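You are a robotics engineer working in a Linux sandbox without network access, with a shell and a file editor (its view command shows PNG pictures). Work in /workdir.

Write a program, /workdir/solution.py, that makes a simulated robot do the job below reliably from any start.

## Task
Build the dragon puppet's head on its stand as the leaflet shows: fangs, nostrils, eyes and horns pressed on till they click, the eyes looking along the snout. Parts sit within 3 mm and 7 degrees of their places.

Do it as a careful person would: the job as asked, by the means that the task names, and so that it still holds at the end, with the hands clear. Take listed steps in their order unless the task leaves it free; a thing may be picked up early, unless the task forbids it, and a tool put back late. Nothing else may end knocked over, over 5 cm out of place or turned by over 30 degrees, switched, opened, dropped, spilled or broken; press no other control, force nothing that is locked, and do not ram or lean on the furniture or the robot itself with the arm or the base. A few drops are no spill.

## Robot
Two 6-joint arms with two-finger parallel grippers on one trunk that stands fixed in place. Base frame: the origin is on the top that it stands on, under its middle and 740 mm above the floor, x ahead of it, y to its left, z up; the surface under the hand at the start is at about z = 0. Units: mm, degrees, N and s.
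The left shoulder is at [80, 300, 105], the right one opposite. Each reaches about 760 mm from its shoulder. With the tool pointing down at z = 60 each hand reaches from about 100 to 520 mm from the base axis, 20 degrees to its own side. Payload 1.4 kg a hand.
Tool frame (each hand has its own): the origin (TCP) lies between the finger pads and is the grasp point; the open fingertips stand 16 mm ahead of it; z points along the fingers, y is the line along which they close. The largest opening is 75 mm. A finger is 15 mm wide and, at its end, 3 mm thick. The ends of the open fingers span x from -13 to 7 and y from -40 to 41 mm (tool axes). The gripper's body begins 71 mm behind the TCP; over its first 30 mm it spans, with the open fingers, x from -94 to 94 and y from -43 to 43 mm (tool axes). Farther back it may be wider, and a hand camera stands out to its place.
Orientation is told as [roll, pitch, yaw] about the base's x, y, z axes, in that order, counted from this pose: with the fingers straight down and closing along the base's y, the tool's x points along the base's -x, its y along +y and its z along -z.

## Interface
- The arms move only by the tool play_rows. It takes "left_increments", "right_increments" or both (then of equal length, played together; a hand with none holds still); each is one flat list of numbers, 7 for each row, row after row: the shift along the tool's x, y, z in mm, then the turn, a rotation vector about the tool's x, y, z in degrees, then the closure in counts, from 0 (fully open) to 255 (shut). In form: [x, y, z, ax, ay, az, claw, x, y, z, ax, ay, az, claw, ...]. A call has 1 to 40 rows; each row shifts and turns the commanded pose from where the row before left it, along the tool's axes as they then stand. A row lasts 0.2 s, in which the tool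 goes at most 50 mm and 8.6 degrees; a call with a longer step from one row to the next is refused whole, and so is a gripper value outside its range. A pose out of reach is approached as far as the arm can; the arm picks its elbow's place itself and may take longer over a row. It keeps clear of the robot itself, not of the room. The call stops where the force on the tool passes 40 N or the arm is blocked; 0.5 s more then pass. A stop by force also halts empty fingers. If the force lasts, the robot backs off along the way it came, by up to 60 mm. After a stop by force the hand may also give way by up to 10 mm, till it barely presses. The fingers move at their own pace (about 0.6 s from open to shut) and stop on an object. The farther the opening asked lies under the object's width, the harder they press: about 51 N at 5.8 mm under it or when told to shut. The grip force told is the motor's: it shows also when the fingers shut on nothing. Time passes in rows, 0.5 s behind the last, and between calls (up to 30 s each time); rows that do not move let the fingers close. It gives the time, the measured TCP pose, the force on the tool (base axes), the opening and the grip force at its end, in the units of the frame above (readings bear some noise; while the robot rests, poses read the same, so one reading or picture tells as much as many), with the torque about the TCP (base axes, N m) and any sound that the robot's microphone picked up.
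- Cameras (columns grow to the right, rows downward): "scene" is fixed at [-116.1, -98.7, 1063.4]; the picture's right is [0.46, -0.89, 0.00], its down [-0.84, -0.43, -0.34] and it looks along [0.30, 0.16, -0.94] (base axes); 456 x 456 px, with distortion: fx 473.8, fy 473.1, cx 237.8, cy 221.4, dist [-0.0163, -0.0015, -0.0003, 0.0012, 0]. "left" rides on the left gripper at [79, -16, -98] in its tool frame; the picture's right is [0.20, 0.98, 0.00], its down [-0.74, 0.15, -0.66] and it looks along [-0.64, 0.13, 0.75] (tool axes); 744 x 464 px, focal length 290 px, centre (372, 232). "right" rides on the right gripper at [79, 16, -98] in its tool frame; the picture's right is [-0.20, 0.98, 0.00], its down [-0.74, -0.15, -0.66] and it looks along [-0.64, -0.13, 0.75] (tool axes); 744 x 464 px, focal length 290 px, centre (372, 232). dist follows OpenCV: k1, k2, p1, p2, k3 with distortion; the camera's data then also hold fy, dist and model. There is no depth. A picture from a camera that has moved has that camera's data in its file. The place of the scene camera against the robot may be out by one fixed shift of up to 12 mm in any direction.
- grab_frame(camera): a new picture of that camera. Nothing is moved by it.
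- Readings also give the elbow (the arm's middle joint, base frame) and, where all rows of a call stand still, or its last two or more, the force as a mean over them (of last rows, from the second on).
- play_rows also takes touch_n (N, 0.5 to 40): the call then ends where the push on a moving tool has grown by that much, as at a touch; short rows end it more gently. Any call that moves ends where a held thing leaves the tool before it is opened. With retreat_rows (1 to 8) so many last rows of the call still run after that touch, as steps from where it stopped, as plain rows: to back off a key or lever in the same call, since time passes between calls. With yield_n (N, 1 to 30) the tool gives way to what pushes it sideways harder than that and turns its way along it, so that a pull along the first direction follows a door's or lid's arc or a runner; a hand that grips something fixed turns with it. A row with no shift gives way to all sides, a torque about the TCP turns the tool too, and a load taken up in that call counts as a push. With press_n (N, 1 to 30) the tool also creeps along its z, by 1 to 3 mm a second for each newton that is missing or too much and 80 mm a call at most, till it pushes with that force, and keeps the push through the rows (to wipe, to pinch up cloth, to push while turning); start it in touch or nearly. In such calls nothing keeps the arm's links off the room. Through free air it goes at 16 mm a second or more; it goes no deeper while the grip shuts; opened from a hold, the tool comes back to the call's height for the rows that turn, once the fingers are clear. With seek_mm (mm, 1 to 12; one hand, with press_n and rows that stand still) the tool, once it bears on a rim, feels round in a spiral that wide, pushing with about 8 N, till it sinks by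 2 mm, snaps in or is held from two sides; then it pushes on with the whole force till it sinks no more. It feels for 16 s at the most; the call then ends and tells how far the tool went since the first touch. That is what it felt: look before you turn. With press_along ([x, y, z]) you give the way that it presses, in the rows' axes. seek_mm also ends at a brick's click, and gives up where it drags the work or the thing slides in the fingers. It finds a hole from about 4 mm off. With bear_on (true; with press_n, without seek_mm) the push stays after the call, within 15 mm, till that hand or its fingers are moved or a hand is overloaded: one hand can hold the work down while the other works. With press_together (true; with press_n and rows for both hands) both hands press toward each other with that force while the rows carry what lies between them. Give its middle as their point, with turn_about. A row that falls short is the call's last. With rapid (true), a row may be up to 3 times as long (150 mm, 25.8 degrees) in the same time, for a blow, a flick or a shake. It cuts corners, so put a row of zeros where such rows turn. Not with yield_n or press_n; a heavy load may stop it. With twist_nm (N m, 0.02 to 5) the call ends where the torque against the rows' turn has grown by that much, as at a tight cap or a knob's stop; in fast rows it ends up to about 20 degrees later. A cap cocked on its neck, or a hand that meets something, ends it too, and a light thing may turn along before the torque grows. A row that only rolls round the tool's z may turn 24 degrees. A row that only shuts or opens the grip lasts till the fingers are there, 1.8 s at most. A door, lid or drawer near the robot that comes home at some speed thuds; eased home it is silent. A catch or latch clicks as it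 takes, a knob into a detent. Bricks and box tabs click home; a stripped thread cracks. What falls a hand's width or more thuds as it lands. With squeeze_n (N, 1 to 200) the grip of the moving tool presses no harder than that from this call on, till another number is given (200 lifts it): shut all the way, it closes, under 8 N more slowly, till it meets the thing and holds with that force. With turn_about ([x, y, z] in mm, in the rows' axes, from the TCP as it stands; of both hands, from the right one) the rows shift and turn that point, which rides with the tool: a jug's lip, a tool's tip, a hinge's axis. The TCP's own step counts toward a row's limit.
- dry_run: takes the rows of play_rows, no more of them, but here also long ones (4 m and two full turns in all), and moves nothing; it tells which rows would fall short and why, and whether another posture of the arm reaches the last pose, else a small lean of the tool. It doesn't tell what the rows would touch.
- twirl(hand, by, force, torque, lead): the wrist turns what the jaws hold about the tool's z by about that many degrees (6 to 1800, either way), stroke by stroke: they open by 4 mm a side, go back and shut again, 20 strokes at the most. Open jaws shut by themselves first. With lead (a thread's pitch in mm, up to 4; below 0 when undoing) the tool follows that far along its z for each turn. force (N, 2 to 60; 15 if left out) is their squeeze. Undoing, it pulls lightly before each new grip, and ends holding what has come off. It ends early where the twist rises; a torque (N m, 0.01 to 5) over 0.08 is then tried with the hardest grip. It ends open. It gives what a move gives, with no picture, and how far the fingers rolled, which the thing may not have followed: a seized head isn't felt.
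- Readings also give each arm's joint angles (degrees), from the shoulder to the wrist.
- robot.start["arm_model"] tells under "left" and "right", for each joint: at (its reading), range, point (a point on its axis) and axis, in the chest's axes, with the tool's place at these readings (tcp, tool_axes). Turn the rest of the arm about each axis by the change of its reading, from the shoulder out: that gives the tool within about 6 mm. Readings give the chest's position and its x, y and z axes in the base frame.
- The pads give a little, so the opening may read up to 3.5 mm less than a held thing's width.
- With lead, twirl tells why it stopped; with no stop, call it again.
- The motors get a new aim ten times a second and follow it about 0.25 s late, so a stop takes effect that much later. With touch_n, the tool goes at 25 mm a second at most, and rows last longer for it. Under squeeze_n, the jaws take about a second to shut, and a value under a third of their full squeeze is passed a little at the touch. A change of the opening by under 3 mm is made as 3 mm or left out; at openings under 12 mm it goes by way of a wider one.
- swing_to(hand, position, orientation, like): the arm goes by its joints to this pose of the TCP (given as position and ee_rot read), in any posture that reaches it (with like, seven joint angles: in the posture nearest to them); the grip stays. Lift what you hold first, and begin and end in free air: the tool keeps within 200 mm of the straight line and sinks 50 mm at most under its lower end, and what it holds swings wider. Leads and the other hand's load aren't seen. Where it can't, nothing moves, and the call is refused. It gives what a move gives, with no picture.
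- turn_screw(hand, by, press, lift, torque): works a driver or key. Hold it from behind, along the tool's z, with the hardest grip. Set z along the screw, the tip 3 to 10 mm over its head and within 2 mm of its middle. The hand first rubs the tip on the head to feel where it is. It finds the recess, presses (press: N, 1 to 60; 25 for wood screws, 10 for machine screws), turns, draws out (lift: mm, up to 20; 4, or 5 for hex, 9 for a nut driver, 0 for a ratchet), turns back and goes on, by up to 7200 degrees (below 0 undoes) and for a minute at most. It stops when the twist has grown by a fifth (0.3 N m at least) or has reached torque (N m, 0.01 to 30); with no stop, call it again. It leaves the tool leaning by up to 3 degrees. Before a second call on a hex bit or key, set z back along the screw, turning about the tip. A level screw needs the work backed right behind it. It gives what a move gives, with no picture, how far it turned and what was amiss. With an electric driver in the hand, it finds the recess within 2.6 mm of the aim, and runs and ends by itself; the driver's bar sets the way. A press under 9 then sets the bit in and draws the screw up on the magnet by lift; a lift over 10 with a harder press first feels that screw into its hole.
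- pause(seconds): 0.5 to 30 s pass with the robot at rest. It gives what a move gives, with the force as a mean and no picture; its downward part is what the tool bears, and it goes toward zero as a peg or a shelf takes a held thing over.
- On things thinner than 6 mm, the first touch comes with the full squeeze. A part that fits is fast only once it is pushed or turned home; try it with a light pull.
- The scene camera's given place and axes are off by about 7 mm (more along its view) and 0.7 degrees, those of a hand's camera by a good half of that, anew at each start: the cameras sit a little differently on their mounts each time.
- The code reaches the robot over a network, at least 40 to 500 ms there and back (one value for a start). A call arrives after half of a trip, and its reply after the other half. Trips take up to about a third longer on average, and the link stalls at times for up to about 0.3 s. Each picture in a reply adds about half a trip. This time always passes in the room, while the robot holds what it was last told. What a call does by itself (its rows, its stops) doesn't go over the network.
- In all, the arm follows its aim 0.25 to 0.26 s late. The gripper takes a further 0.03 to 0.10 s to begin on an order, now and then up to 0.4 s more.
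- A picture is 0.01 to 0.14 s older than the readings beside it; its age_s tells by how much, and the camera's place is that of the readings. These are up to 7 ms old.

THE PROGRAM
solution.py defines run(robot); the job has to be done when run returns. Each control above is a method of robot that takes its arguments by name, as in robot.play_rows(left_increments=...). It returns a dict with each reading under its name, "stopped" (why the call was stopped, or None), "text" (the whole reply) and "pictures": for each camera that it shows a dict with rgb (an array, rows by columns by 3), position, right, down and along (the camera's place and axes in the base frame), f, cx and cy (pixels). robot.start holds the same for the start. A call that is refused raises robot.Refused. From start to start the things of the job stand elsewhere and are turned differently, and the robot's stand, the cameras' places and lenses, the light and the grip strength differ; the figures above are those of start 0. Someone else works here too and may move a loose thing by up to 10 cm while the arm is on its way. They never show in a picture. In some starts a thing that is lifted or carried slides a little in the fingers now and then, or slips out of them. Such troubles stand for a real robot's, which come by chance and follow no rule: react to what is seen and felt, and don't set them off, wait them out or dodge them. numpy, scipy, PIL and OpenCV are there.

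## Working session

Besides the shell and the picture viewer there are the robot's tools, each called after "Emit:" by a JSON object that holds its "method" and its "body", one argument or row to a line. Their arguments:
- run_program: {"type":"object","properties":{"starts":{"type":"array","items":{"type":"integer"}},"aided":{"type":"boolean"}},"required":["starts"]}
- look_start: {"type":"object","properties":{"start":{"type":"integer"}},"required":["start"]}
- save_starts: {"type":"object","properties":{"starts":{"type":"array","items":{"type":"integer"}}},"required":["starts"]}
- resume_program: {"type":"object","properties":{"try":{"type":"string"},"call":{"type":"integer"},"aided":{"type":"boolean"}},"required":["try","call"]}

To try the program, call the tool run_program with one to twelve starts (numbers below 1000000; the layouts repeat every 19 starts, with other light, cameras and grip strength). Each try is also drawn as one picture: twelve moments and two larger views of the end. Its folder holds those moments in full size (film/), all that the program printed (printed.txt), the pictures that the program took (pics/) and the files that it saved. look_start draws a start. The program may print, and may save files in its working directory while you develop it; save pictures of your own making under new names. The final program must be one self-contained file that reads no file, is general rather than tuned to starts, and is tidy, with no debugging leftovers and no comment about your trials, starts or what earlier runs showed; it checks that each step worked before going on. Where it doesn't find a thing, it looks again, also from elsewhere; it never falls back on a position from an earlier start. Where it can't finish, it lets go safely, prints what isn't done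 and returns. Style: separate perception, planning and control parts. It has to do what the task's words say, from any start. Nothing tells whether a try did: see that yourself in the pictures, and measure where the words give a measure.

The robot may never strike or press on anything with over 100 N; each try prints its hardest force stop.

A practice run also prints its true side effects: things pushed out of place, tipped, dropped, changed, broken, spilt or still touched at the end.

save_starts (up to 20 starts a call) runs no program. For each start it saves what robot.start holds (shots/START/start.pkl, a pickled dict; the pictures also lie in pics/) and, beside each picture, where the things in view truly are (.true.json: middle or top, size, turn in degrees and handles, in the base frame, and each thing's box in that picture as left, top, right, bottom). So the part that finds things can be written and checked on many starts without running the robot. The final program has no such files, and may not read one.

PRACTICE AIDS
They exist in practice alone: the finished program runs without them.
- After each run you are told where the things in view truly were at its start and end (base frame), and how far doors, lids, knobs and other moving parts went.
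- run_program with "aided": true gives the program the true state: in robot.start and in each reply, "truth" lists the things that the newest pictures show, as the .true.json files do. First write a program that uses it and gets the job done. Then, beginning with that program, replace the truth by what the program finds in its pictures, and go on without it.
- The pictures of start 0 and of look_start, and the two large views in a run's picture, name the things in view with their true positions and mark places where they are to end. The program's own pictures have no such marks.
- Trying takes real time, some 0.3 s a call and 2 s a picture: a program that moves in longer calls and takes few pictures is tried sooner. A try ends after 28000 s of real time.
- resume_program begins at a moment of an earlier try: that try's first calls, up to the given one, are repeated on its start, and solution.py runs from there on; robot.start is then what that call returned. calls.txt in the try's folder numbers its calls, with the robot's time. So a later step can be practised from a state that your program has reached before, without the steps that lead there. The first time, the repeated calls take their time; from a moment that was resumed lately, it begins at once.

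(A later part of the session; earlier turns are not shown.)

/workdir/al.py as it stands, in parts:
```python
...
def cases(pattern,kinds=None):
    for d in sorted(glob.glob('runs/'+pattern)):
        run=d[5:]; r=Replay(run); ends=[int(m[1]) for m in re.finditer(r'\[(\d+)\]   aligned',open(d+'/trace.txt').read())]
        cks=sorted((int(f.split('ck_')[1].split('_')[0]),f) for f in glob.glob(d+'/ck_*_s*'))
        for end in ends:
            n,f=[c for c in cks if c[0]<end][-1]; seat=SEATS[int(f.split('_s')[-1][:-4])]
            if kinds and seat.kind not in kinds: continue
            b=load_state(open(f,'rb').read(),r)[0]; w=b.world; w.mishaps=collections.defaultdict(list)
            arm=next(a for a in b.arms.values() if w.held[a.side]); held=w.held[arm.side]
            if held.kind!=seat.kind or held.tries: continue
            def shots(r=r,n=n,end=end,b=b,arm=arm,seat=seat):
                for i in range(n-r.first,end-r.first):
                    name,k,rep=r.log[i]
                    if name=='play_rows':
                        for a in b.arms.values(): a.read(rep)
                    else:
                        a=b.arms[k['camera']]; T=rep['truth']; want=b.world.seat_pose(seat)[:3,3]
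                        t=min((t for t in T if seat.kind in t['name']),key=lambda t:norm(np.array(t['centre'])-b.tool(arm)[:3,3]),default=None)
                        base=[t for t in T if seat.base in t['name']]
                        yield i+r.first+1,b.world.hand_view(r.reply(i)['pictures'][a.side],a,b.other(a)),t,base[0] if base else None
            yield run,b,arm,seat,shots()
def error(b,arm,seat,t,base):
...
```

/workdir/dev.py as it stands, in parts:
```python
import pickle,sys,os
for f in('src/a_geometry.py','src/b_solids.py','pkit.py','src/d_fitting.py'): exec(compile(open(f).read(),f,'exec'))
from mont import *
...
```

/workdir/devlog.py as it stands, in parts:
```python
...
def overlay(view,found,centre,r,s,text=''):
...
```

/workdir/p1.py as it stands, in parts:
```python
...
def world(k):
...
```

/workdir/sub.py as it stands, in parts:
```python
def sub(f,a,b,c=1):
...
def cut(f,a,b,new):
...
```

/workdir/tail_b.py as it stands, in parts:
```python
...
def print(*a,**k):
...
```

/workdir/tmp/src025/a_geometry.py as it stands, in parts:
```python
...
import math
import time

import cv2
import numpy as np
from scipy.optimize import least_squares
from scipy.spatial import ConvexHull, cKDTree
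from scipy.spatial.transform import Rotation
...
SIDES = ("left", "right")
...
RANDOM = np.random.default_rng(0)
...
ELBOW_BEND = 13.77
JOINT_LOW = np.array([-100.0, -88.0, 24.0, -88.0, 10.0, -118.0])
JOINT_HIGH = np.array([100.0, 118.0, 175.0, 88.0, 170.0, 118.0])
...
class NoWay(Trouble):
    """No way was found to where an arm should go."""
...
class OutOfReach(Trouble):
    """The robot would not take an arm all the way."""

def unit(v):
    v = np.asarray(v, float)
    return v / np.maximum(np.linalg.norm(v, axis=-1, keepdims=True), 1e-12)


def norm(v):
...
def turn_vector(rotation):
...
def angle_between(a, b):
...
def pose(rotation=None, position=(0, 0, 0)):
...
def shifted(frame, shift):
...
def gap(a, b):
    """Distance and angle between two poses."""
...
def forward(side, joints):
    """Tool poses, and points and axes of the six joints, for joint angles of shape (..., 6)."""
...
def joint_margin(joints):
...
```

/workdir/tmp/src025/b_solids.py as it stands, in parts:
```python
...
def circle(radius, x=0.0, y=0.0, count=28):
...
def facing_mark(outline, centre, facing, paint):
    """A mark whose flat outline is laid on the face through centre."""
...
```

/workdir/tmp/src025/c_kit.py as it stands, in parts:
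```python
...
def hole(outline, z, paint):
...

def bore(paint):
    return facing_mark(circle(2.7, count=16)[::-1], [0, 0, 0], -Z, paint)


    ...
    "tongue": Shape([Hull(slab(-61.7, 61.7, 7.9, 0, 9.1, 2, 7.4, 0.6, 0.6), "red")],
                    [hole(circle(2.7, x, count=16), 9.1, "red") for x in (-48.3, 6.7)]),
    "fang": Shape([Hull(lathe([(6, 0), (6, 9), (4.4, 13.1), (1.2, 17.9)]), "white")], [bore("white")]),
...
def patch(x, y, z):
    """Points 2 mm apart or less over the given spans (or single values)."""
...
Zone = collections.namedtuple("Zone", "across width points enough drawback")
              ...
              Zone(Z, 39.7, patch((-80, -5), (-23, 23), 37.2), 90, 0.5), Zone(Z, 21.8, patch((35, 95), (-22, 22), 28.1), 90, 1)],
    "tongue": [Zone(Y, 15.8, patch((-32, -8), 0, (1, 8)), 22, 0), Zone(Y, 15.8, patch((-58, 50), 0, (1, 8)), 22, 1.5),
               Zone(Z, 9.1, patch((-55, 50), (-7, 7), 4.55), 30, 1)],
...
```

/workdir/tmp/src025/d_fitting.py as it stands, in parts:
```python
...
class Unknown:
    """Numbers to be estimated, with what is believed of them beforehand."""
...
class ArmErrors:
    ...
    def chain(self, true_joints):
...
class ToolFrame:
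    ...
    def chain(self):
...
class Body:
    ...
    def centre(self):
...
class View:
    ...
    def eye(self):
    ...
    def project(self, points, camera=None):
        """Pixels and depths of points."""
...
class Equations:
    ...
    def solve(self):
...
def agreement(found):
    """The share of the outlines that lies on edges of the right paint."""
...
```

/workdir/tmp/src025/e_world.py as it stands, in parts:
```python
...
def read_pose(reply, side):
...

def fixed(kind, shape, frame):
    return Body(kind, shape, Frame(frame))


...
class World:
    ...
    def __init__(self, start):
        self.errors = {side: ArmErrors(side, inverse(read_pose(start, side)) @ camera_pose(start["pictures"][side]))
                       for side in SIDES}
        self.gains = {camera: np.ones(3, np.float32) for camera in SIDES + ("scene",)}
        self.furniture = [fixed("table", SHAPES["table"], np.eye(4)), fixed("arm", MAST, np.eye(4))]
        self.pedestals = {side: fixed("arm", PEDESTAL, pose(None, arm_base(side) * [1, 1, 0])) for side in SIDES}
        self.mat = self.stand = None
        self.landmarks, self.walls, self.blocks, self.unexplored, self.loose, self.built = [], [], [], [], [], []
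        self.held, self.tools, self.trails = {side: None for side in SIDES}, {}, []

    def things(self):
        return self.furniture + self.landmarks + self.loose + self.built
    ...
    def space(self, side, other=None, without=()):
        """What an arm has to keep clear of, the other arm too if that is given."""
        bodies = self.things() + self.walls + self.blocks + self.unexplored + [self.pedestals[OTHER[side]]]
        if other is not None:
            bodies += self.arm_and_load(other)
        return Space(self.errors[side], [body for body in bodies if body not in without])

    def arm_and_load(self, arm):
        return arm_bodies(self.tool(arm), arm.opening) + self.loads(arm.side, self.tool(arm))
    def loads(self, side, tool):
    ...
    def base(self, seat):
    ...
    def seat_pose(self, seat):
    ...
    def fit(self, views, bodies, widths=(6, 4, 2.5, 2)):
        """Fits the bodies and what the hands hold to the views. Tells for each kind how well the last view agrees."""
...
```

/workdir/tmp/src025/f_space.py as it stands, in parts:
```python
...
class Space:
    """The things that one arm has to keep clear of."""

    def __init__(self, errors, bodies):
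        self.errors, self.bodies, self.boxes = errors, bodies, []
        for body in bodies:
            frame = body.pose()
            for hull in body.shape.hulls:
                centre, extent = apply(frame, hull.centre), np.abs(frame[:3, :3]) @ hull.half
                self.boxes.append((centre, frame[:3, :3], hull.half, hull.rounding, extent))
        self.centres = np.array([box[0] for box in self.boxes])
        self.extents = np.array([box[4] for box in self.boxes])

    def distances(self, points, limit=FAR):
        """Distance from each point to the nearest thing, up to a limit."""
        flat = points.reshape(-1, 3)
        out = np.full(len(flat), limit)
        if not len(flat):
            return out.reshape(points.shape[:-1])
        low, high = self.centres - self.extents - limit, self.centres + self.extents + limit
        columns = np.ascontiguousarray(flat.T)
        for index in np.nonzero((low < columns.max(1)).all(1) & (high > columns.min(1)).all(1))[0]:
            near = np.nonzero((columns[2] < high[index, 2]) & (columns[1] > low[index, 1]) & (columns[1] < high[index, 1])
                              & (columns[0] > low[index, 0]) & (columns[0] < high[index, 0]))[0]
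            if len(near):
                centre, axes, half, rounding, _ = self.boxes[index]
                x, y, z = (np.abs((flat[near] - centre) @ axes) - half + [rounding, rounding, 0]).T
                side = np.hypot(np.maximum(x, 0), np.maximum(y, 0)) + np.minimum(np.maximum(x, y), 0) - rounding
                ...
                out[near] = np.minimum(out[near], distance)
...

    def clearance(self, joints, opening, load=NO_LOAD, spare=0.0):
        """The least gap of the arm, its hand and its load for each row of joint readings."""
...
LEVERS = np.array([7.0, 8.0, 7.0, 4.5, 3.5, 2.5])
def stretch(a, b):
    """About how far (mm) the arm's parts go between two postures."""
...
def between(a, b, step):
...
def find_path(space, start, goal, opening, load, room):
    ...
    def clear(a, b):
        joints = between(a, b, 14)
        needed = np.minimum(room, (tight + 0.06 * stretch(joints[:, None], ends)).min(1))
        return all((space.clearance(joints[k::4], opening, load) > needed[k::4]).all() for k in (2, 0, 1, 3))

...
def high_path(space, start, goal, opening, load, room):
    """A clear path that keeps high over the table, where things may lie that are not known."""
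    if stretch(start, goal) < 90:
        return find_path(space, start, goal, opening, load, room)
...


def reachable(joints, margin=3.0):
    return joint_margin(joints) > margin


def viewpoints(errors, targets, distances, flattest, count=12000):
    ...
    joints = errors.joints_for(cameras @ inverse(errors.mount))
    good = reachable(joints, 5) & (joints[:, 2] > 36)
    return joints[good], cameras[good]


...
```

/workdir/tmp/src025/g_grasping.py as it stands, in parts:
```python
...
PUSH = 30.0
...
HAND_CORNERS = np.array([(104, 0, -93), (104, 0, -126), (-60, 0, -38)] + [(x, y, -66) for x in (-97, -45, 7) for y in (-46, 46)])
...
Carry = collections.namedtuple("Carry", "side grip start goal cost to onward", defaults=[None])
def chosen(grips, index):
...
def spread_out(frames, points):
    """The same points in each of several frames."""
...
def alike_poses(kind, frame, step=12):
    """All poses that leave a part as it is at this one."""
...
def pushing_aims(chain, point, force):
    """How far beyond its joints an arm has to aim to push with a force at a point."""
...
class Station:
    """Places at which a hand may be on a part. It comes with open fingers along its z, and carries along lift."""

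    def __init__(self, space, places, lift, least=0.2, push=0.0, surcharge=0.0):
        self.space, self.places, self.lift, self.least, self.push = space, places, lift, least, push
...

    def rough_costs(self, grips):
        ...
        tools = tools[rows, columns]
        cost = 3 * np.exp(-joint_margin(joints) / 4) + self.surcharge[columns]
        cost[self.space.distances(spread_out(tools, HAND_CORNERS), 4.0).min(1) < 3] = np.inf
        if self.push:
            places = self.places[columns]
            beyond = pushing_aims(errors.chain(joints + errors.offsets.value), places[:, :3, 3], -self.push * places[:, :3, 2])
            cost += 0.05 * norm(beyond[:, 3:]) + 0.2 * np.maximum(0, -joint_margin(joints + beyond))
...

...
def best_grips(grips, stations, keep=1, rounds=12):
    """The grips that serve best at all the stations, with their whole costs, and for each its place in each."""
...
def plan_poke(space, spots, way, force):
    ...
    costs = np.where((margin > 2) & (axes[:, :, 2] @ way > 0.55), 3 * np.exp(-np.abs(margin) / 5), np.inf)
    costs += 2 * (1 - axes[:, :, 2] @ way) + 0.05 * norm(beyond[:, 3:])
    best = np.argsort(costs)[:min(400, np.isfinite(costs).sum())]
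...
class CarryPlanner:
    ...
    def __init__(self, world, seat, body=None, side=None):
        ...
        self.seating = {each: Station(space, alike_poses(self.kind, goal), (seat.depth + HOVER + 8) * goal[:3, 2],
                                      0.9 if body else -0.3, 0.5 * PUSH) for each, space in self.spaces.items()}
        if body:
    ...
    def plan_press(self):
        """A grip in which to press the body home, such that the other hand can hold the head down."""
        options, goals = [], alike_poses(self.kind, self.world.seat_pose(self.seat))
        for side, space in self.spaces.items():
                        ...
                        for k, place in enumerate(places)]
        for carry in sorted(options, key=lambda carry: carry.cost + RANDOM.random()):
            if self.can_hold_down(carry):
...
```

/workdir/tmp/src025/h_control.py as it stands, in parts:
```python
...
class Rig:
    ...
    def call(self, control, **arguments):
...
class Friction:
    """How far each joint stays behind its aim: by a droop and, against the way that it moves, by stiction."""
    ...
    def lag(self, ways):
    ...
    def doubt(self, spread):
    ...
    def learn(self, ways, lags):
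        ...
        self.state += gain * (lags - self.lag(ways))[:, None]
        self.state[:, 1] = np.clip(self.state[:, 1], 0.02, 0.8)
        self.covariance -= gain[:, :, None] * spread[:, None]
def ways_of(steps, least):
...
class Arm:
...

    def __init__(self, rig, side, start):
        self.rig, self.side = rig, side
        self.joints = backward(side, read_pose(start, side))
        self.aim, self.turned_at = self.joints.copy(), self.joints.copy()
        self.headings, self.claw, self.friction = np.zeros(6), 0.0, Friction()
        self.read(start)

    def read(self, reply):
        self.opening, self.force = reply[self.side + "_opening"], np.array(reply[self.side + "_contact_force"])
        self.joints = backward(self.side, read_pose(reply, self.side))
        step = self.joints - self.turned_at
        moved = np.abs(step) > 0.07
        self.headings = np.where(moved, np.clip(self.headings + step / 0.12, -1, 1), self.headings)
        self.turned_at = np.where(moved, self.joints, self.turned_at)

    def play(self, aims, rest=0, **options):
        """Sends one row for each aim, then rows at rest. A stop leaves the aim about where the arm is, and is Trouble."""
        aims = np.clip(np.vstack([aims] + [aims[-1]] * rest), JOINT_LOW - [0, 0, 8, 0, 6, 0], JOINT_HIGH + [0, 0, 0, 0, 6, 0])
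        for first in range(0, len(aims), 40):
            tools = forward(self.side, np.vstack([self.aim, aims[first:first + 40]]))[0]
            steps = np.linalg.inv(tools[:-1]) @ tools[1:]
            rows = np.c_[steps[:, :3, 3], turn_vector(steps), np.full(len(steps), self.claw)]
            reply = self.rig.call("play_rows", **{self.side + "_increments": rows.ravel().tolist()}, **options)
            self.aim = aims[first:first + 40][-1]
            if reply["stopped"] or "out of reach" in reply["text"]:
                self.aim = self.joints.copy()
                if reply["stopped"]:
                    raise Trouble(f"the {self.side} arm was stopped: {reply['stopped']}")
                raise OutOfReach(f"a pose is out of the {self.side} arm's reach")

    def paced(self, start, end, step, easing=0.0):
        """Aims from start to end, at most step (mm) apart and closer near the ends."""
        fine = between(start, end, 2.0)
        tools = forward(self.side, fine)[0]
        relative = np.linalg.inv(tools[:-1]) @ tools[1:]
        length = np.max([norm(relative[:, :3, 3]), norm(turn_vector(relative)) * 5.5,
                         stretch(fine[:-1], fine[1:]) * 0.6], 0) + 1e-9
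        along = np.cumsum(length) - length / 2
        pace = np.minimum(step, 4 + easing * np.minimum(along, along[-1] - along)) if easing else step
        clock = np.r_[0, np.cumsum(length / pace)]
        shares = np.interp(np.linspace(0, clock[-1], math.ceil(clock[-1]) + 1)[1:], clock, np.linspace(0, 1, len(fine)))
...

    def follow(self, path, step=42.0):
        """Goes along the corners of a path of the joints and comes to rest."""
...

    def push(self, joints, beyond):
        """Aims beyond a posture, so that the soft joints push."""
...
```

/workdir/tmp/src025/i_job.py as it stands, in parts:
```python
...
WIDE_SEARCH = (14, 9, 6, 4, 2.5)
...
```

```bash
cd /workdir && cat > tmp/e1.py <<'EOF'
import sys; sys.path.insert(0,'.')
from sub import *
sub('a_geometry.py','[-100.0, -88.0, 24.0,','[-100.0, -88.0, 33.0,')
sub('a_geometry.py','''def unit(v):''','''class Blocked(Trouble):
    """An arm has met something on its way."""


def unit(v):''')
sub('a_geometry.py','import time\n','')
sub('a_geometry.py','from scipy.optimize import least_squares\n','')
sub('e_world.py','''def fixed(kind''','''def read_joints(reply, side):
    """The angles of the six joints that move, refined by the tool's pose, which is read more finely."""
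    joints, read = np.delete(reply[side + "_joint angles"], 2), read_pose(reply, side)
    tool, points, axes = forward(side, joints)
    rates = np.hstack([np.radians(np.cross(axes, tool[:3, 3] - points)), axes])
    miss = np.r_[(read - tool)[:3, 3], turn_vector(read[:3, :3] @ tool[:3, :3].T)]
    return joints + np.linalg.solve(rates @ rates.T + np.eye(6), rates @ miss)


def fixed(kind''')
sub('e_world.py','''{side: None for side in SIDES}, {}, []
''','''{side: None for side in SIDES}, {}, []
        self.mishaps = collections.defaultdict(list)
''')
sub('e_world.py','if body not in without])\n\n    def arm_and','if body not in without], self.mishaps[side])\n\n    def arm_and')

sub('h_control.py','''        self.state[:, 1] = np.clip(self.state[:, 1], 0.02, 0.8)''','''        self.state = np.clip(self.state, [-2.5, 0.02], [2.5, 0.8])''')
cut('h_control.py','    def __init__(self, rig, side, start):','    def paced(','''    def __init__(self, rig, side, start):
        self.rig, self.side = rig, side
        self.turned_at, self.headings, self.claw = read_joints(start, side), np.zeros(6), 0.0
        self.idle_forces = collections.deque([5.0] * 3, 41)
        self.read(start)
        self.start_afresh()

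    def start_afresh(self):
        self.aim, self.friction = self.joints.copy(), Friction()

    def read(self, reply):
        self.opening, self.force = reply[self.side + "_opening"], np.array(reply[self.side + "_contact_force"])
        self.joints = read_joints(reply, self.side)
        step = self.joints - self.turned_at
        moved = np.abs(step) > 0.07
        self.headings = np.where(moved, np.clip(self.headings + step / 0.12, -1, 1), self.headings)
        self.turned_at = np.where(moved, self.joints, self.turned_at)

    def strain(self):
        """By how much (N) the force on the tool passes what the joints' friction explains."""
        return norm(self.force) - 2.8 - 1.5 * np.median(self.idle_forces)

    def play(self, aims, rest=0, **options):
        """Sends one row for each aim, then rows at rest. A stop leaves the aim about where the arm is."""
        aims = np.clip(np.vstack([aims] + [aims[-1]] * rest), JOINT_LOW - [0, 0, 12, 0, 6, 0], JOINT_HIGH + [0, 0, 0, 0, 6, 0])
        for first in range(0, len(aims), 40):
            tools = forward(self.side, np.vstack([self.aim, aims[first:first + 40]]))[0]
            steps = np.linalg.inv(tools[:-1]) @ tools[1:]
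            rows = np.c_[steps[:, :3, 3], turn_vector(steps), np.full(len(steps), self.claw)]
            reply = self.rig.call("play_rows", **{self.side + "_increments": rows.ravel().tolist()}, **options)
            self.aim = aims[first:first + 40][-1]
            if reply["stopped"]:
                for arm in self.rig.arms.values():
                    if arm is self or arm.side in reply["stopped"]:
                        arm.start_afresh()
                raise Blocked(f"the {self.side} arm was stopped: {reply['stopped']}")
            if "out of reach" in reply["text"]:
                self.start_afresh()
                raise OutOfReach(f"a pose is out of the {self.side} arm's reach")

''')
cut('h_control.py','    def follow(','    def push(','''    def arrive(self, path, ways, doubt):
        """Ends a move through free air: learns how the joints lag, or backs off if the arm has met something."""
        self.idle_forces.append(norm(self.force))
        short = gap(*forward(self.side, np.array([self.joints, path[-1]]))[0])[0]
        if self.strain() > (1.5 if short > 3.5 else 5.0):
            trail = np.vstack([between(a, b, 6.0) for a, b in zip(path, path[1:])])
            back = trail[max(np.argmin(stretch(trail, self.joints)) - 4, 0)]
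            self.play(self.paced(self.aim, back + self.friction.lag(0.0), 10.0), rest=2)
            raise Blocked(f"the {self.side} arm has met something")
        self.friction.doubt(doubt)
        if self.strain() < 0:
            self.friction.learn(ways, self.aim - self.joints)

    def follow(self, path, step=42.0):
        """Goes along the corners of a path of the joints and comes to rest."""
        ways = ways_of(np.diff(path, axis=0), 0.4)
        corners = [self.aim] + [joints + self.friction.lag(way) for joints, way in zip(path[1:], ways)]
        self.play(np.vstack([self.paced(a, b, step, 0.7) for a, b in zip(corners, corners[1:])]), rest=2)
        self.headings = np.where(ways[-1] != 0, ways[-1], self.headings)
        self.arrive(path, ways[-1], 0.3)

    def glide(self, path, free=True):
        """Goes through closely spaced postures, making up for friction. Unless it is free, it may touch things."""
        start = anchor = self.joints
        ways, aims = np.zeros(6), []
        for joints in path:
            moving = np.abs(joints - anchor) > 0.03
            ways, anchor = np.where(moving, np.sign(joints - anchor), ways), np.where(moving, joints, anchor)
            aims.append(joints + self.friction.lag(ways))
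        self.play(np.vstack([self.paced(self.aim, aims[0], 10.0), *aims[1:]]), rest=3)
        if free:
            self.arrive([start, *path], ways, 0.04 + 0.002 * stretch(start, path[-1]))

    def settle(self, joints, within):
        """Corrects till the tool is within so many mm of where these joints put it."""
        for _ in range(3):
            now, goal = forward(self.side, np.array([self.joints, joints]))[0]
            if self.strain() > 0 or norm((goal - now)[:3, 3] * [1, 1, 0.5]) < within and gap(now, goal)[1] < 0.3 + within:
                break
            self.glide(between(self.joints, joints, 3.0)[1:])

''')

sub('f_space.py','''    """The things that one arm has to keep clear of."""

    def __init__(self, errors, bodies):
        self.errors, self.bodies, self.boxes = errors, bodies, []''','''    """The things that one arm has to keep clear of, and the poses of its tool at which something went wrong."""

    def __init__(self, errors, bodies, mishaps=()):
        self.errors, self.bodies, self.mishaps, self.boxes = errors, bodies, mishaps, []''')
sub('f_space.py','''    def distances(self''','''    def wariness(self, tools):
        """What speaks against tool poses for being like those of mishaps."""
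        cost = np.zeros(len(tools))
        for mishap in self.mishaps:
            turned = 3 - (tools[:, :3, :3] * mishap[:3, :3]).sum((1, 2))
            cost += 3 * np.exp(-(norm(tools[:, :3, 3] - mishap[:3, 3]) / 40) ** 2 - turned / 0.25)
        return cost

    def distances(self''')
sub('f_space.py','''        needed = np.minimum(room, (tight + 0.06 * stretch(joints[:, None], ends)).min(1))''','''        away = stretch(joints[:, None], ends)
        needed = np.minimum(room, np.minimum(tight + 0.15 * away, np.maximum(tight, 0) + 0.06 * away).min(1))''')
sub('f_space.py','''    if stretch(start, goal) < 90:''','''    if not reachable(goal, -4) or space.clearance(goal, opening, load)[0] < -1:
        raise NoWay("there is no room at the goal")
    if stretch(start, goal) < 90:''')
sub('f_space.py',"reachable(joints, 5) & (joints[:, 2] > 36)","reachable(joints, 4)")
sub('f_space.py','''def reachable(joints''','''def way_out(space, start, opening, load):
    """A posture near by with more room round it, for an arm that is hemmed in."""
    steps = 30 * unit(RANDOM.normal(size=(150, 6))) / LEVERS
    gaps = sum(space.clearance(start + share * steps, opening, load) / share for share in (0.25, 0.5, 1))
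    return start + steps[np.argmax(gaps + 10 * np.minimum(joint_margin(start + steps), 2))]


def reachable(joints''')

sub('g_grasping.py','''    def __init__(self, space, places, lift, least=0.2, push=0.0, surcharge=0.0):''','''    def __init__(self, space, places, lift, least=0.2, push=None, surcharge=0.0):''')
sub('g_grasping.py','''        cost = 3 * np.exp(-joint_margin(joints) / 4) + self.surcharge[columns]
        cost[self.space.distances(spread_out(tools, HAND_CORNERS), 4.0).min(1) < 3] = np.inf
        if self.push:
            places = self.places[columns]
            beyond = pushing_aims(errors.chain(joints + errors.offsets.value), places[:, :3, 3], -self.push * places[:, :3, 2])''','''        cost = 3 * np.exp(-joint_margin(joints) / 4) + self.surcharge[columns] + self.space.wariness(tools)
        room = self.space.distances(spread_out(tools, HAND_CORNERS), 20.0).min(1) - 3
        cost += np.where(room > 0, 2.5 * np.exp(-np.abs(room) / 6), np.inf)
        if self.push is not None:
            beyond = pushing_aims(errors.chain(joints + errors.offsets.value), self.places[columns, :3, 3], self.push)''')
sub('g_grasping.py','''0.9 if body else -0.3, 0.5 * PUSH)''','''0.9 if body else -0.3, -0.5 * PUSH * goal[:3, 2])''')
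sub('g_grasping.py','''    costs += 2 * (1 - axes[:, :, 2] @ way) + 0.05 * norm(beyond[:, 3:])''','''    costs += 2 * (1 - axes[:, :, 2] @ way) + 0.05 * norm(beyond[:, 3:]) + space.wariness(tools)''')
cut('g_grasping.py','        options, goals = [], alike_poses','        for carry in sorted(options','''        goal = self.world.seat_pose(self.seat)
        options, goals, up = [], alike_poses(self.kind, goal), goal[:3, 2]
        for side, space in self.spaces.items():
            grips, (places,) = best_grips(self.grips, [Station(space, goals, 0 * Z, 0.9, -3 * PUSH * up)], 4)
            options += [Carry(side, chosen(grips, k), shifted(goals[place], up), goals[place], grips.costs[k], "seat")
                        for k, place in enumerate(places)]
''')
sub('c_kit.py','''[hole(circle(2.7, x, count=16), 9.1, "red") for x in (-48.3, 6.7)]),''','''[hole(circle(2.7, x, count=16), 9.1, "red") for x in (-48.3, 6.7)] + [bore("red", x) for x in (-48.3, 6.7)]),''')
sub('c_kit.py','''def bore(paint):
    return facing_mark(circle(2.7, count=16)[::-1], [0, 0, 0], -Z, paint)''','''def bore(paint, x=0.0):
    return facing_mark(circle(2.7, count=16)[::-1], [x, 0, 0], -Z, paint)''')
sub('c_kit.py','Zone(Y, 15.8, patch((-32, -8), 0, (1, 8)), 22, 0)','Zone(Y, 15.8, patch((-14, 14), 0, (1, 8)), 26, 0)')
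EOF
python3 tmp/e1.py && cat build.sh && cat devlog.py | head -120 && cat rp.py && grep -n "least_squares\|time\." src/*
```

```text
#!/bin/sh
# usage: build.sh [tail [checkpoint.bin]]
if [ -z "$1" ]; then cat src/*.py > solution.py; else cat src/*.py devlog.py $1 > solution.py; fi
if [ -n "$2" ]; then echo "STATE='$(base64 -w0 $2)'" >> solution.py; fi
python3 -m py_compile solution.py


import pickle,io,base64,zlib,os,traceback
np.set_printoptions(suppress=True,linewidth=190,precision=2)
class Recorder:
    def __init__(s,robot,n=0): s._r=robot; s.start=robot.start; s.Refused=robot.Refused; s.log=[]; s.n=n
    def __getattr__(s,name):
        f=getattr(s._r,name)
        def g(**k):
            d=f(**k); s.n+=1; s.log.append((name,k,{a:(b if a!='pictures' else {c:{x:y for x,y in p.items() if x!='rgb'} for c,p in b.items()}) for a,b in d.items()})); return d
        return g
def _named():
    d={k:v for k,v in globals().items() if isinstance(v,(type,Shape))}
    d.update({'S'+k:v for k,v in SHAPES.items()}); d.update({f'T{k}':v for k,v in enumerate(SEATS)}); return d
def dump_state(b,extra=None):
    ids={id(v):k for k,v in _named().items()}; ids[id(b.rig.robot)]='robot'
    class P(pickle.Pickler):
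        def persistent_id(s,o): return ids.get(id(o))
    f=io.BytesIO(); P(f).dump((b,extra,b.rig.robot.n,RANDOM.bit_generator.state)); return zlib.compress(f.getvalue())
def load_state(data,robot):
    d=_named(); d['robot']=robot
    class U(pickle.Unpickler):
        def persistent_load(s,k): return d[k]
    b,extra,n,rs=U(io.BytesIO(zlib.decompress(data))).load(); robot.n=n; RANDOM.bit_generator.state=rs; return b,extra
def checkpoint(b,name,extra=None): open(f'ck_{b.rig.robot.n}_{name}.bin','wb').write(dump_state(b,extra))
def overlay(view,found,centre,r,s,text=''):
    im=(255*(np.clip(view.image,0,255)/255.)**.7).astype(np.uint8)[:,:,::-1]
    c=np.clip(np.round(centre),r,view.size-r).astype(int); im=cv2.resize(im[c[1]-r:c[1]+r,c[0]-r:c[0]+r],(s,s),interpolation=cv2.INTER_CUBIC); k=s/(2*r)
    for o in found:
        if o.view is not view: continue
        px=view.project(apply(o.body.pose(),o.local))[0]
        for u,t,a in zip(px,o.trust,o.agreeing()):
            cv2.circle(im,tuple(np.round(((u-c+r+.5)*k-.5)*4).astype(int)),3,(0,255,0) if a else (0,255,255) if t>0 else (0,0,255),-1,cv2.LINE_AA,2)
    im=np.ascontiguousarray(im[::-1,::-1]); cv2.putText(im,text,(3,12),0,.42,(255,255,255),1,cv2.LINE_AA); return im
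def say(b,*a): print(f'[{b.rig.robot.n}]',*a)
def instrument(b):
    fit=World.fit
    def f(w,views,bodies,*a,**k):
        found=fit(w,views,bodies,*a,**k); n=b.rig.robot.n
        for i,v in enumerate(views):
            if getattr(v,'shown',0): continue
            v.shown=1; t=(v.loads+bodies)[0]; px,d=v.project(t.centre()); r=int(np.clip(v.focal/max(d,30)*(t.shape.radius*1.1+14),40,230))
            ag=' '.join(f'{o.body.kind[:3]}{agreement([o])*100:.0f}' for o in found if o.view is v)
            cv2.imwrite(f'ov_{n:04d}_{i}.jpg',overlay(v,found,px,r,330,f'{n} {v.tool.errors.side[0]} {ag}'))
        return found
    World.fit=f
def begin(robot):
    r=Recorder(robot)
    if 'STATE' in globals(): b,extra=load_state(base64.b64decode(STATE),r)
    else: b,extra=Builder(r),None
    instrument(b); return b,extra
def guarded(f):
    def run(robot):
        b,extra=begin(robot); t=time.process_time()
        try: f(b,extra)
        except Exception: print(traceback.format_exc()[-900:]); print(b.rig.robot.log[-1][2]['text'][:600] if b.rig.robot.log else '')
        finally:
            checkpoint(b,'end'); pickle.dump(b.rig.robot.log,open('log.pkl','wb')); print('cpu',round(time.process_time()-t),'calls',b.rig.robot.n)
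    return run
"offline replay of a logged try"
from dv import *
exec(compile(open('devlog.py').read(),'devlog.py','exec'))
class Replay:
    class Refused(Exception): pass
    def __init__(s,run):
        s.dir=sorted(glob.glob(f'runs/{run}'))[-1]; s.log=pickle.load(open(s.dir+'/log.pkl','rb')); s.n=0
        s.end=max(int(f.split('ck_')[1].split('_')[0]) for f in glob.glob(s.dir+'/ck_*')); s.first=s.end-len(s.log)
        s.pics=sorted(glob.glob(s.dir+'/pics/*.png'),key=lambda f:int(f.split('/')[-1].split('_')[0])); grabs=[i for i,l in enumerate(s.log) if l[0]=='grab_frame']
        s.pic=dict(zip(grabs,s.pics[len(s.pics)-len(grabs):]))
    def reply(s,i):
        d=dict(s.log[i][2])
        if i in s.pic: d['pictures']={c:dict(p,rgb=cv2.imread(s.pic[i])[:,:,::-1]) for c,p in d['pictures'].items()}
        return d
    def __getattr__(s,name):
        def g(**k):
            i=s.n-s.first
            if i>=len(s.log) or s.log[i][0]!=name: raise EOFError(f'replay diverged at {s.n}')
            s.n+=1; return s.reply(i)
        return g
def resume(run,ck):
    r=Replay(run); f=ck if '/' in str(ck) else glob.glob(f'{r.dir}/ck_{ck}_*')[0]; return load_state(open(f,'rb').read(),r)
```

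```bash
cd /workdir && sed -i 's/^import pickle,io,base64,zlib,os,traceback/import pickle,io,base64,zlib,os,traceback,time/' devlog.py && python3 - <<'EOF'
import re
s=open('al.py').read()
s=s.replace("w.mishaps=collections.defaultdict(list)","w.mishaps=collections.defaultdict(list)")
open('al.py','w').write(s)
EOF
cat > tmp/k2.py <<'EOF'
import sys; sys.path.insert(0,'.')
from al import *
var=sys.argv[1]; out=collections.defaultdict(list)
for run,b,arm,seat,shots in cases('025_start*',sys.argv[2].split(',')):
    w=b.world; base=w.base(seat); held=w.held[arm.side]; views=[]
    if 't' in var: held.error=Unknown([0.8,0.7 if seat.kind in('fang','nostril') else 1.5 if seat.kind=='eye' else 3,0.8,1.5,.3,1.5] if seat.kind!='eye' else [1.5,1.5,1.5,1.5,.3,1.5])
    for k,(n,v,t,bt) in enumerate(shots):
        views=views+[v]
        if k==2: continue
        extra=[x for u in views for x in u.robot if x.kind=='finger' and (x not in u.hand or 'o' in var)] if 'f' in var else []
        W=(WIDE_SEARCH if k==0 else WIDE_SEARCH[1:] if k==1 else (4,2.5,2))
        if 'n' in var and k<2: W=(7,4,2.5)
        found=w.fit(views,[base]+extra,W)
        if k==3:
            e=error(b,arm,seat,t,bt); ag=[agreement([o for o in found if o.view is u and o.body in u.loads]) for u in views[-2:]]
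            if e is not None: out[seat.kind].append((run[9:]+':'+str(n),e,ag))
            break
for k,v in out.items():
    E=np.array([e for _,e,_ in v]); lat=norm(E[:,:2]); print(var,k,len(v),'mean',E.mean(0).round(1),'lat med %.2f p80 %.2f'%tuple(np.percentile(lat,[50,80])),'tilt p80 %.1f'%np.percentile(abs(E[:,3]),80),'bad:',*[f'{n}={l:.1f}({a[0]:.1f},{a[1]:.1f})' for (n,_,a),l in zip(v,lat) if l>1.6])
EOF
export OMP_NUM_THREADS=1 OPENBLAS_NUM_THREADS=1; K=fang,nostril,eye,horn,ear,crest; (time python3 tmp/k2.py - $K > tmp/o1; python3 tmp/k2.py tf $K > tmp/o3) 2>&1 | grep real & (python3 tmp/k2.py t $K > tmp/o2;python3 tmp/k2.py tn $K > tmp/o4); wait; cat tmp/o1 tmp/o2 tmp/o3 tmp/o4
```

```text
real	0m34.973s
- fang 36 mean [ 8.9 -1.3 -4.4  0.2] lat med 0.72 p80 1.25 tilt p80 2.5 bad: 13:462=108.3(0.7,0.5) 13:890=107.1(0.4,0.5) 13:1177=107.6(0.4,0.7) 3:205=2.4(0.4,0.0) 9:348=1.7(0.3,0.3)
- crest 10 mean [-8.7 -6.8 -5.8 -0. ] lat med 1.16 p80 8.40 tilt p80 0.5 bad: 2:868=1.8(0.0,0.7) 9:959=4.6(0.0,0.7) 9:1058=23.7(0.0,0.7) 9:1177=95.9(0.6,0.8)
- nostril 15 mean [-13.4  -6.8  -9.9 -13.9] lat med 1.43 p80 3.03 tilt p80 4.1 bad: 1:776=1.8(0.2,0.4) 1:889=3.5(0.4,0.3) 10:949=1.8(0.5,0.6) 2:967=2.5(0.6,0.2) 5:1098=2.9(0.4,0.1) 9:1237=112.9(0.6,0.7) 9:1492=113.2(0.6,0.5)
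- eye 13 mean [-10.   -3.   -4.4   0.1] lat med 0.46 p80 19.02 tilt p80 1.3 bad: 1:1018=30.3(0.5,0.5) 3:1116=2.1(0.0,0.1) 5:1314=31.0(0.3,0.2) 9:1770=79.4(0.5,0.4)
- ear 12 mean [ 0.5 -0.1  0.2 -0.1] lat med 1.03 p80 1.36 tilt p80 0.7 bad: 1:1074=1.8(0.0,0.7) 17:1353=1.6(0.0,0.8)
- horn 12 mean [ 15.9  57.5  31.6 -14.7] lat med 16.37 p80 34.14 tilt p80 1.1 bad: 1:1329=34.2(0.3,0.7) 10:1295=428.4(0.5,0.5) 17:1424=347.2(0.3,0.1) 2:1377=1.7(0.6,0.3) 2:1454=31.6(0.0,0.6) 3:1397=34.0(0.2,0.5) 5:1599=31.0(0.4,0.6)
t fang 36 mean [ 8.9 -1.3 -4.6 -0.2] lat med 0.72 p80 1.12 tilt p80 0.6 bad: 13:462=108.3(0.7,0.6) 13:890=107.0(0.4,0.5) 13:1177=106.0(0.4,0.6) 3:205=2.5(0.5,0.0)
t crest 10 mean [-8.8 -6.8 -5.8 -0. ] lat med 1.16 p80 8.36 tilt p80 0.5 bad: 2:868=1.8(0.0,0.7) 9:959=4.5(0.0,0.7) 9:1058=23.8(0.0,0.7) 9:1177=95.9(0.6,0.8)
t nostril 15 mean [-13.3  -6.7  -9.8 -12.5] lat med 1.44 p80 2.78 tilt p80 1.7 bad: 1:776=1.8(0.2,0.3) 1:889=3.4(0.3,0.3) 10:949=1.8(0.5,0.6) 2:967=2.5(0.7,0.2) 5:1098=2.6(0.4,0.1) 9:1237=112.2(0.6,0.7) 9:1492=111.6(0.6,0.5)
t eye 13 mean [-10.1  -3.   -4.5  -0.2] lat med 0.49 p80 18.97 tilt p80 0.8 bad: 1:1018=30.3(0.5,0.5) 3:1116=1.9(0.0,0.0) 5:1314=31.0(0.3,0.2) 9:1770=79.5(0.5,0.3)
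t ear 12 mean [ 0.5 -0.1  0.2 -0.1] lat med 1.03 p80 1.35 tilt p80 0.7 bad: 1:1074=1.8(0.0,0.7) 17:1353=1.6(0.0,0.8)
t horn 12 mean [ 15.9  57.5  31.6 -14.5] lat med 16.38 p80 34.41 tilt p80 2.7 bad: 1:1329=34.2(0.3,0.7) 10:1295=428.4(0.5,0.5) 17:1424=347.0(0.3,0.1) 2:1377=1.7(0.6,0.2) 2:1454=31.5(0.0,0.6) 3:1397=34.5(0.2,0.5) 5:1599=31.0(0.4,0.6)
tn fang 36 mean [ 9.  -1.2 -4.8 -0.2] lat med 0.72 p80 1.09 tilt p80 0.7 bad: 13:462=109.1(0.7,0.5) 13:890=107.8(0.4,0.5) 13:1177=108.2(0.4,0.7) 3:205=2.5(0.5,0.0)
tn crest 10 mean [-8.7 -6.8 -5.9 -0.1] lat med 1.16 p80 8.23 tilt p80 0.5 bad: 2:868=1.8(0.0,0.7) 9:959=4.7(0.0,0.7) 9:1058=22.4(0.0,0.7) 9:1177=96.0(0.6,0.8)
tn nostril 15 mean [-13.4  -6.7  -9.8 -12.5] lat med 1.44 p80 2.82 tilt p80 1.7 bad: 1:776=1.8(0.2,0.3) 1:889=3.4(0.3,0.3) 10:949=1.8(0.5,0.6) 2:967=2.5(0.6,0.2) 5:1098=2.7(0.4,0.1) 9:1237=113.9(0.6,0.7) 9:1492=111.9(0.6,0.5)
tn eye 13 mean [-9.9 -2.9 -4.  -0.1] lat med 0.47 p80 18.49 tilt p80 0.8 bad: 1:1018=30.3(0.5,0.5) 5:1314=31.0(0.3,0.2) 9:1770=79.3(0.5,0.4)
tn ear 12 mean [ 0.5 -0.1  0.2 -0.1] lat med 1.00 p80 1.36 tilt p80 0.7 bad: 1:1074=1.8(0.0,0.7) 17:1353=1.6(0.0,0.8)
tn horn 12 mean [ 16.1  57.5  31.1 -14.4] lat med 16.04 p80 34.43 tilt p80 2.7 bad: 1:1329=34.2(0.3,0.7) 10:1295=428.3(0.5,0.5) 17:1424=347.1(0.3,0.1) 2:1377=1.7(0.6,0.2) 2:1454=30.4(0.0,0.5) 3:1397=34.5(0.2,0.5) 5:1599=30.3(0.5,0.6)
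```

```bash
cd /workdir && cat > tmp/k3.py <<'EOF'
import sys; sys.path.insert(0,'.')
from al import *
ims=[]
for run,b,arm,seat,shots in cases('025_start*',sys.argv[1].split(',')):
    w=b.world; base=w.base(seat); held=w.held[arm.side]; views=[]
    held.error=Unknown([0.8,0.7 if seat.kind in('fang','nostril') else 3,0.8,1.5,.3,1.5])
    for k,(n,v,t,bt) in enumerate(shots):
        views=views+[v]
        if k==2: continue
        found=w.fit(views,[base],(7,4,2.5) if k<2 else (4,2.5,2))
        if k==3:
            e=error(b,arm,seat,t,bt); keep=held.error.value; held.error.value=0*keep; e0=error(b,arm,seat,t,bt); held.error.value=keep
            if e is not None and norm(e[:2])<12: print(run[9:],n,seat.kind[:3],e0[:3].round(1),e[:3].round(1),'base',base.frame.error.value[3:].round(1),'tilt',bt['tilt'],round(angle_between(base.pose()[:3,2],Z),1),bt['centre'],bt['size'] if n==889 else '')
            if f'{run[9:]}:{n}' in sys.argv[2:]:
                for u in views[-2:]:
                    px,d=u.project(u.loads[0].centre()); ims.append(overlay(u,found,px,70,330,f'{run[9:]}:{n}'))
            break
if ims: cv2.imwrite('tmp/a.png',np.vstack([np.hstack(ims[i:i+4]) for i in range(0,len(ims),4)]))
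EOF
export OMP_NUM_THREADS=1 OPENBLAS_NUM_THREADS=1; python3 tmp/k3.py nostril 1:889 2:967 5:1098 10:949; python3 tmp/k2.py tf nostril 2>&1 | tail -3
```

```text
1 776 nos [ 1.5 -1.1  0.4] [ 1.5 -1.1  0.7] base [-1.2  1.  -0. ] tilt 1 0.6 [370.0, -10.0, 117.0] 
1 889 nos [-2.8  0.1 -0.4] [-3.4 -0.1 -0.3] base [-1.7 -1.3 -0.1] tilt 0 0.1 [372.0, -10.0, 117.0] [248.0, 56.0, 64.0]
10 882 nos [1.4 0.6 0.3] [ 1.4 -0.3 -0.1] base [-0.1  1.5 -0.4] tilt 0 0.3 [369.0, -9.0, 117.0] 
10 949 nos [1.8 0.3 0.1] [1.8 0.2 0.8] base [-0.2  1.6 -0. ] tilt 0 0.0 [369.0, -9.0, 117.0] 
17 805 nos [ 0.8 -0.  -1. ] [ 1.1 -0.3 -0.5] base [-1.7 -0.9 -0.6] tilt 0 0.4 [372.0, 87.0, 117.0] 
17 919 nos [-1.4 -0.   0.9] [0.5 0.2 2. ] base [-2.  -0.2 -0.8] tilt 0 0.4 [372.0, 88.0, 117.0] 
17 999 nos [-1.  -0.   0.7] [0.3 0.1 1.6] base [-2.1 -0.1 -0. ] tilt 0 0.9 [372.0, 88.0, 117.0] 
2 916 nos [-1.5 -0.4  0.2] [-1.4 -0.3  0.9] base [ 1.  -0.2  0.3] tilt 0 0.2 [370.0, 194.0, 117.0] 
2 967 nos [-3.  -0.7  1. ] [-2.5 -0.4  1. ] base [ 0.6 -0.1  0.1] tilt 0 0.2 [370.0, 194.0, 117.0] 
3 991 nos [ 1.1 -0.6 -0.4] [ 1.   0.3 -0.5] base [-0.3  0.2  0. ] tilt 0 0.2 [371.0, 91.0, 117.0] 
3 1059 nos [ 1.3 -1.2  1.2] [ 0.6 -0.8  0.8] base [-0.8  0.7  0.3] tilt 0 0.3 [371.0, 90.0, 117.0] 
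5 1098 nos [ 1.9  0.3 -0.9] [ 2.5 -0.9 -1.2] base [-0.4  1.   0. ] tilt 0 0.5 [370.0, 91.0, 117.0] 
5 1171 nos [-1.1 -1.6 -0.7] [-0.7 -1.1  0.4] base [-0.8  0.2 -0.6] tilt 0 0.2 [371.0, 90.0, 117.0] 
    ends = np.cumsum([0] + [len(unknown.value) for unknown in self.unknowns])
                                ^^^^^^^^^^^^^
AttributeError: 'NoneType' object has no attribute 'value'
```

View /workdir/tmp/a.png

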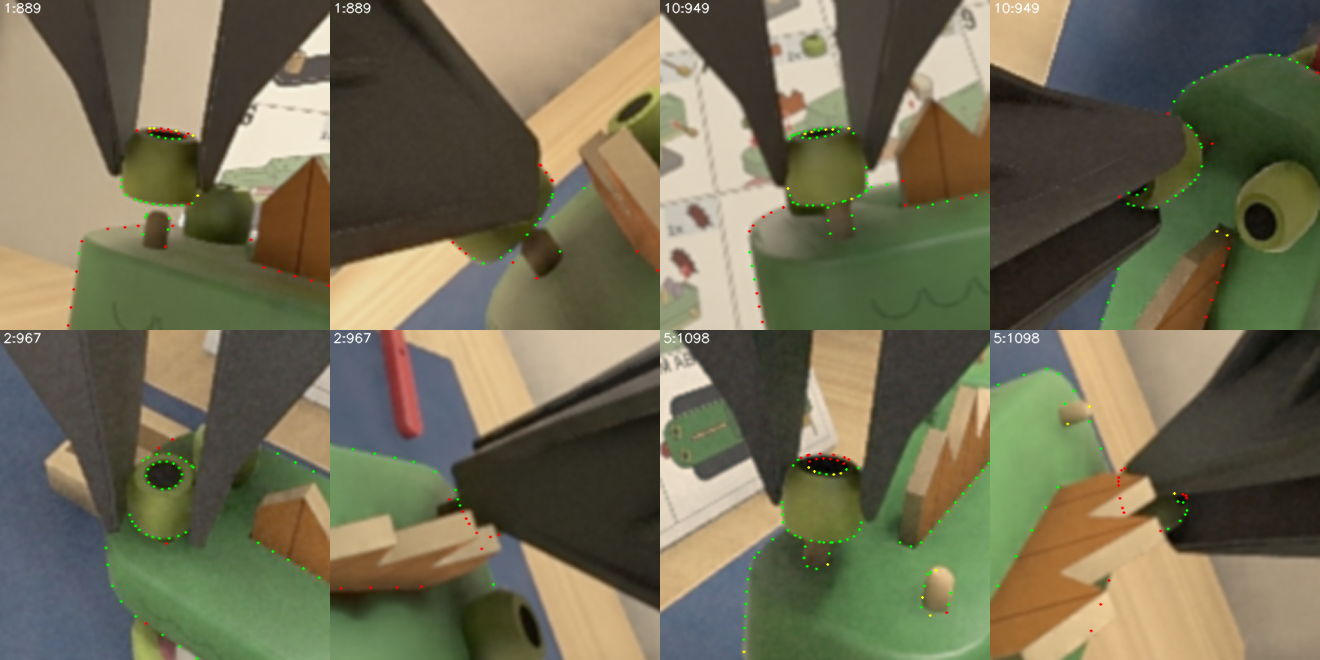

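```bash
cd /workdir && sed -e 's/ims.append(overlay(u,found,px,70,330,/ims.append(overlay(u,found,px,200,620,/' -e 's/ims\[i:i+4\]) for i in range(0,len(ims),4)/ims[i:i+2]) for i in range(0,len(ims),2)/' -e "s/'025_start\*'/'025_start1'/" tmp/k3.py > tmp/k4.py; export OMP_NUM_THREADS=1 OPENBLAS_NUM_THREADS=1; python3 tmp/k4.py nostril 1:889; sed -n 1,150p src/b_solids.py
```

```text
1 776 nos [ 1.5 -1.1  0.4] [ 1.5 -1.1  0.7] base [-1.2  1.  -0. ] tilt 1 0.6 [370.0, -10.0, 117.0] 
1 889 nos [-2.8  0.1 -0.4] [-3.4 -0.1 -0.3] base [-1.7 -1.3 -0.1] tilt 0 0.1 [372.0, -10.0, 117.0] [248.0, 56.0, 64.0]


# ======================================================================
# The kit's shapes
# ======================================================================

class Hull:
    """A convex piece of a thing. Its outline is looked for in pictures if it has a paint."""

    def __init__(self, points, paint=None):
        points = np.asarray(points, float)
        hull = ConvexHull(points)
        self.paint = paint
        self.points = points[hull.vertices]
        self.centre = (self.points.min(0) + self.points.max(0)) / 2
        self.inside = self.points.mean(0)
        self.radius = norm(self.points - self.centre).max()
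        self.planes = np.unique(hull.equations.round(4), axis=0)
        face, corner = np.nonzero(hull.neighbors > np.arange(len(hull.neighbors))[:, None])
        first, second = hull.equations[face], hull.equations[hull.neighbors[face, corner]]
        real = (first[:, :3] * second[:, :3]).sum(1) < 1 - 1e-7
        self.faces = first[real], second[real]
        self.ends = tuple(points[hull.simplices[face, (corner + k) % 3]][real] for k in (1, 2))
        self.triangles = points[hull.simplices]
        self.half = np.ptp(self.points, axis=0) / 2
        diagonal = np.abs(self.points - self.centre)[:, :2].sum(1).max()
        self.rounding = min((self.half[:2].sum() - diagonal) / (2 - math.sqrt(2)), self.half[:2].min())

    def outline(self, eye):
        """The edges that bound the piece as seen from eye, each with a point on its inner side."""
        first, second = (plane[:, :3] @ eye + plane[:, 3] > 0 for plane in self.faces)
        start, end = (points[first != second] for points in self.ends)
        return start, end, np.broadcast_to(self.inside, start.shape)

    def blocks(self, eye, points):
        """Whether the piece lies between eye and each of the points."""
        at_eye = self.planes[:, :3] @ eye + self.planes[:, 3]
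        at_point = points @ self.planes[:, :3].T + self.planes[:, 3]
        crossing = at_eye / np.where(np.abs(at_eye - at_point) < 1e-9, 1e-9, at_eye - at_point)
        enter = np.where(at_eye > 0, np.where(at_point < at_eye, crossing, np.inf), 0).max(1)
        leave = np.where((at_eye <= 0) & (at_point > 0), crossing, 1).min(1)
        return enter < leave

    def skin(self, spacing):
        """Points spread over the piece, its corners and edges first."""
        count = int(norm(self.triangles - np.roll(self.triangles, 1, 1)).max() / spacing * 2) + 2
        shares = np.array([(i, j, count - i - j) for i in range(count + 1) for j in range(count + 1 - i)]) / count
        points = np.einsum("sk,tkd->tsd", shares, self.triangles).reshape(-1, 3)
        points = points[np.argsort(-norm((points - self.centre) / self.half))]
        tree, open_, kept = cKDTree(points), np.ones(len(points), bool), []
        while open_.any():
            kept.append(points[open_.argmax()])
            open_[tree.query_ball_point(kept[-1], 0.8 * spacing)] = False
        return np.array(kept)


class Mark:
    """A line on a flat face, with the given paint on its left as seen from outside."""

    def __init__(self, points, facing, paint, closed=True):
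        points = np.asarray(points, float)
        self.paint = paint
        self.facing = unit(facing)
        self.start, self.end = points, np.roll(points, -1, 0)
        if not closed:
            self.start, self.end = self.start[:-1], self.end[:-1]
        self.inside = self.start + unit(np.cross(self.facing, self.end - self.start))

    def outline(self, eye):
        seen = unit(eye - self.start) @ self.facing > 0.17
        return self.start[seen], self.end[seen], self.inside[seen]


def rounded(x0, x1, half_width, back, front=None, inset=0.0):
    """Counter-clockwise outline of a rectangle with rounded corners at its back (x0) and front (x1)."""
    front = back if front is None else front
    out = []
    for quarter, (radius, sx, sy) in enumerate(((front, 1, 1), (back, -1, 1), (back, -1, -1), (front, 1, -1))):
        r = max(radius - inset, 0.05)
        centre = np.array([(x1 if sx > 0 else x0) - sx * (inset + r), sy * (half_width - inset - r)])
        angles = np.radians(90 * quarter + np.linspace(0, 90, 7))
        out.append(centre + r * np.c_[np.cos(angles), np.sin(angles)])
    return np.vstack(out)


def rectangle(x0, x1, y0, y1):
    return np.array([(x0, y0), (x1, y0), (x1, y1), (x0, y1)], float)


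def circle(radius, x=0.0, y=0.0, count=28):
    angles = np.arange(count) * 2 * math.pi / count
    return radius * (1 + 3.3 / count ** 2) * np.c_[np.cos(angles), np.sin(angles)] + [x, y]


def level(outline, z):
    return np.c_[outline, np.full(len(outline), z)]


def block(x0, x1, y0, y1, z0, z1):
    return np.array(list(itertools.product((x0, x1), (y0, y1), (z0, z1))), float)


def slab(x0, x1, half_width, z0, z1, back, front, below, above):
    """Points of a rounded slab whose lower and upper edges have the given fillets."""
    rings = []
    for angle in np.radians([0, 30, 60, 90]):
        rise, inset = 1 - math.sin(angle), 1 - math.cos(angle)
        rings.append(level(rounded(x0, x1, half_width, back, front, below * inset), z0 + below * rise))
        rings.append(level(rounded(x0, x1, half_width, back, front, above * inset), z1 - above * rise))
    return np.vstack(rings)


def lathe(profile, x=0.0, y=0.0, count=28):
    """Points of a turned piece, from (radius, height) pairs."""
    return np.vstack([level(circle(r, x, y, count), z) for r, z in profile])


def facing_mark(outline, centre, facing, paint):
    """A mark whose flat outline is laid on the face through centre."""
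    return Mark(level(outline, 0.0) @ turn_onto(Z, np.asarray(facing, float)).T + centre, facing, paint)


class Shape:
    """Convex pieces and marks in a thing's own axes."""

    def __init__(self, hulls, marks=()):
        self.hulls, self.marks = list(hulls), list(marks)
        self.points = np.vstack([hull.points for hull in self.hulls])
        self.low, self.high = self.points.min(0), self.points.max(0)
        self.centre = (self.low + self.high) / 2
        self.radius = norm(self.points - self.centre).max()

    def outside(self, points):
        """About how far points lie outside."""
        return np.min([(points @ hull.planes[:, :3].T + hull.planes[:, 3]).max(-1) for hull in self.hulls], 0)

    def contains(self, points, margin):
        """Which of a list of points lie inside by more than a margin."""
        inside = np.zeros(len(points), bool)
        for hull in self.hulls:
            near = np.nonzero((np.abs(points - hull.centre) < hull.half - margin).all(1))[0]
            for part in np.array_split(near, len(near) // 5000 + 1):
                inside[part] |= (points[part] @ hull.planes[:, :3].T + hull.planes[:, 3]).max(1) < -margin
        return inside

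    @functools.cache
    def balls(self, spacing, radius):
        """The surface as a cloud of balls: x, y, z, radius."""
        return level(np.vstack([hull.skin(spacing) for hull in self.hulls]), radius)
```

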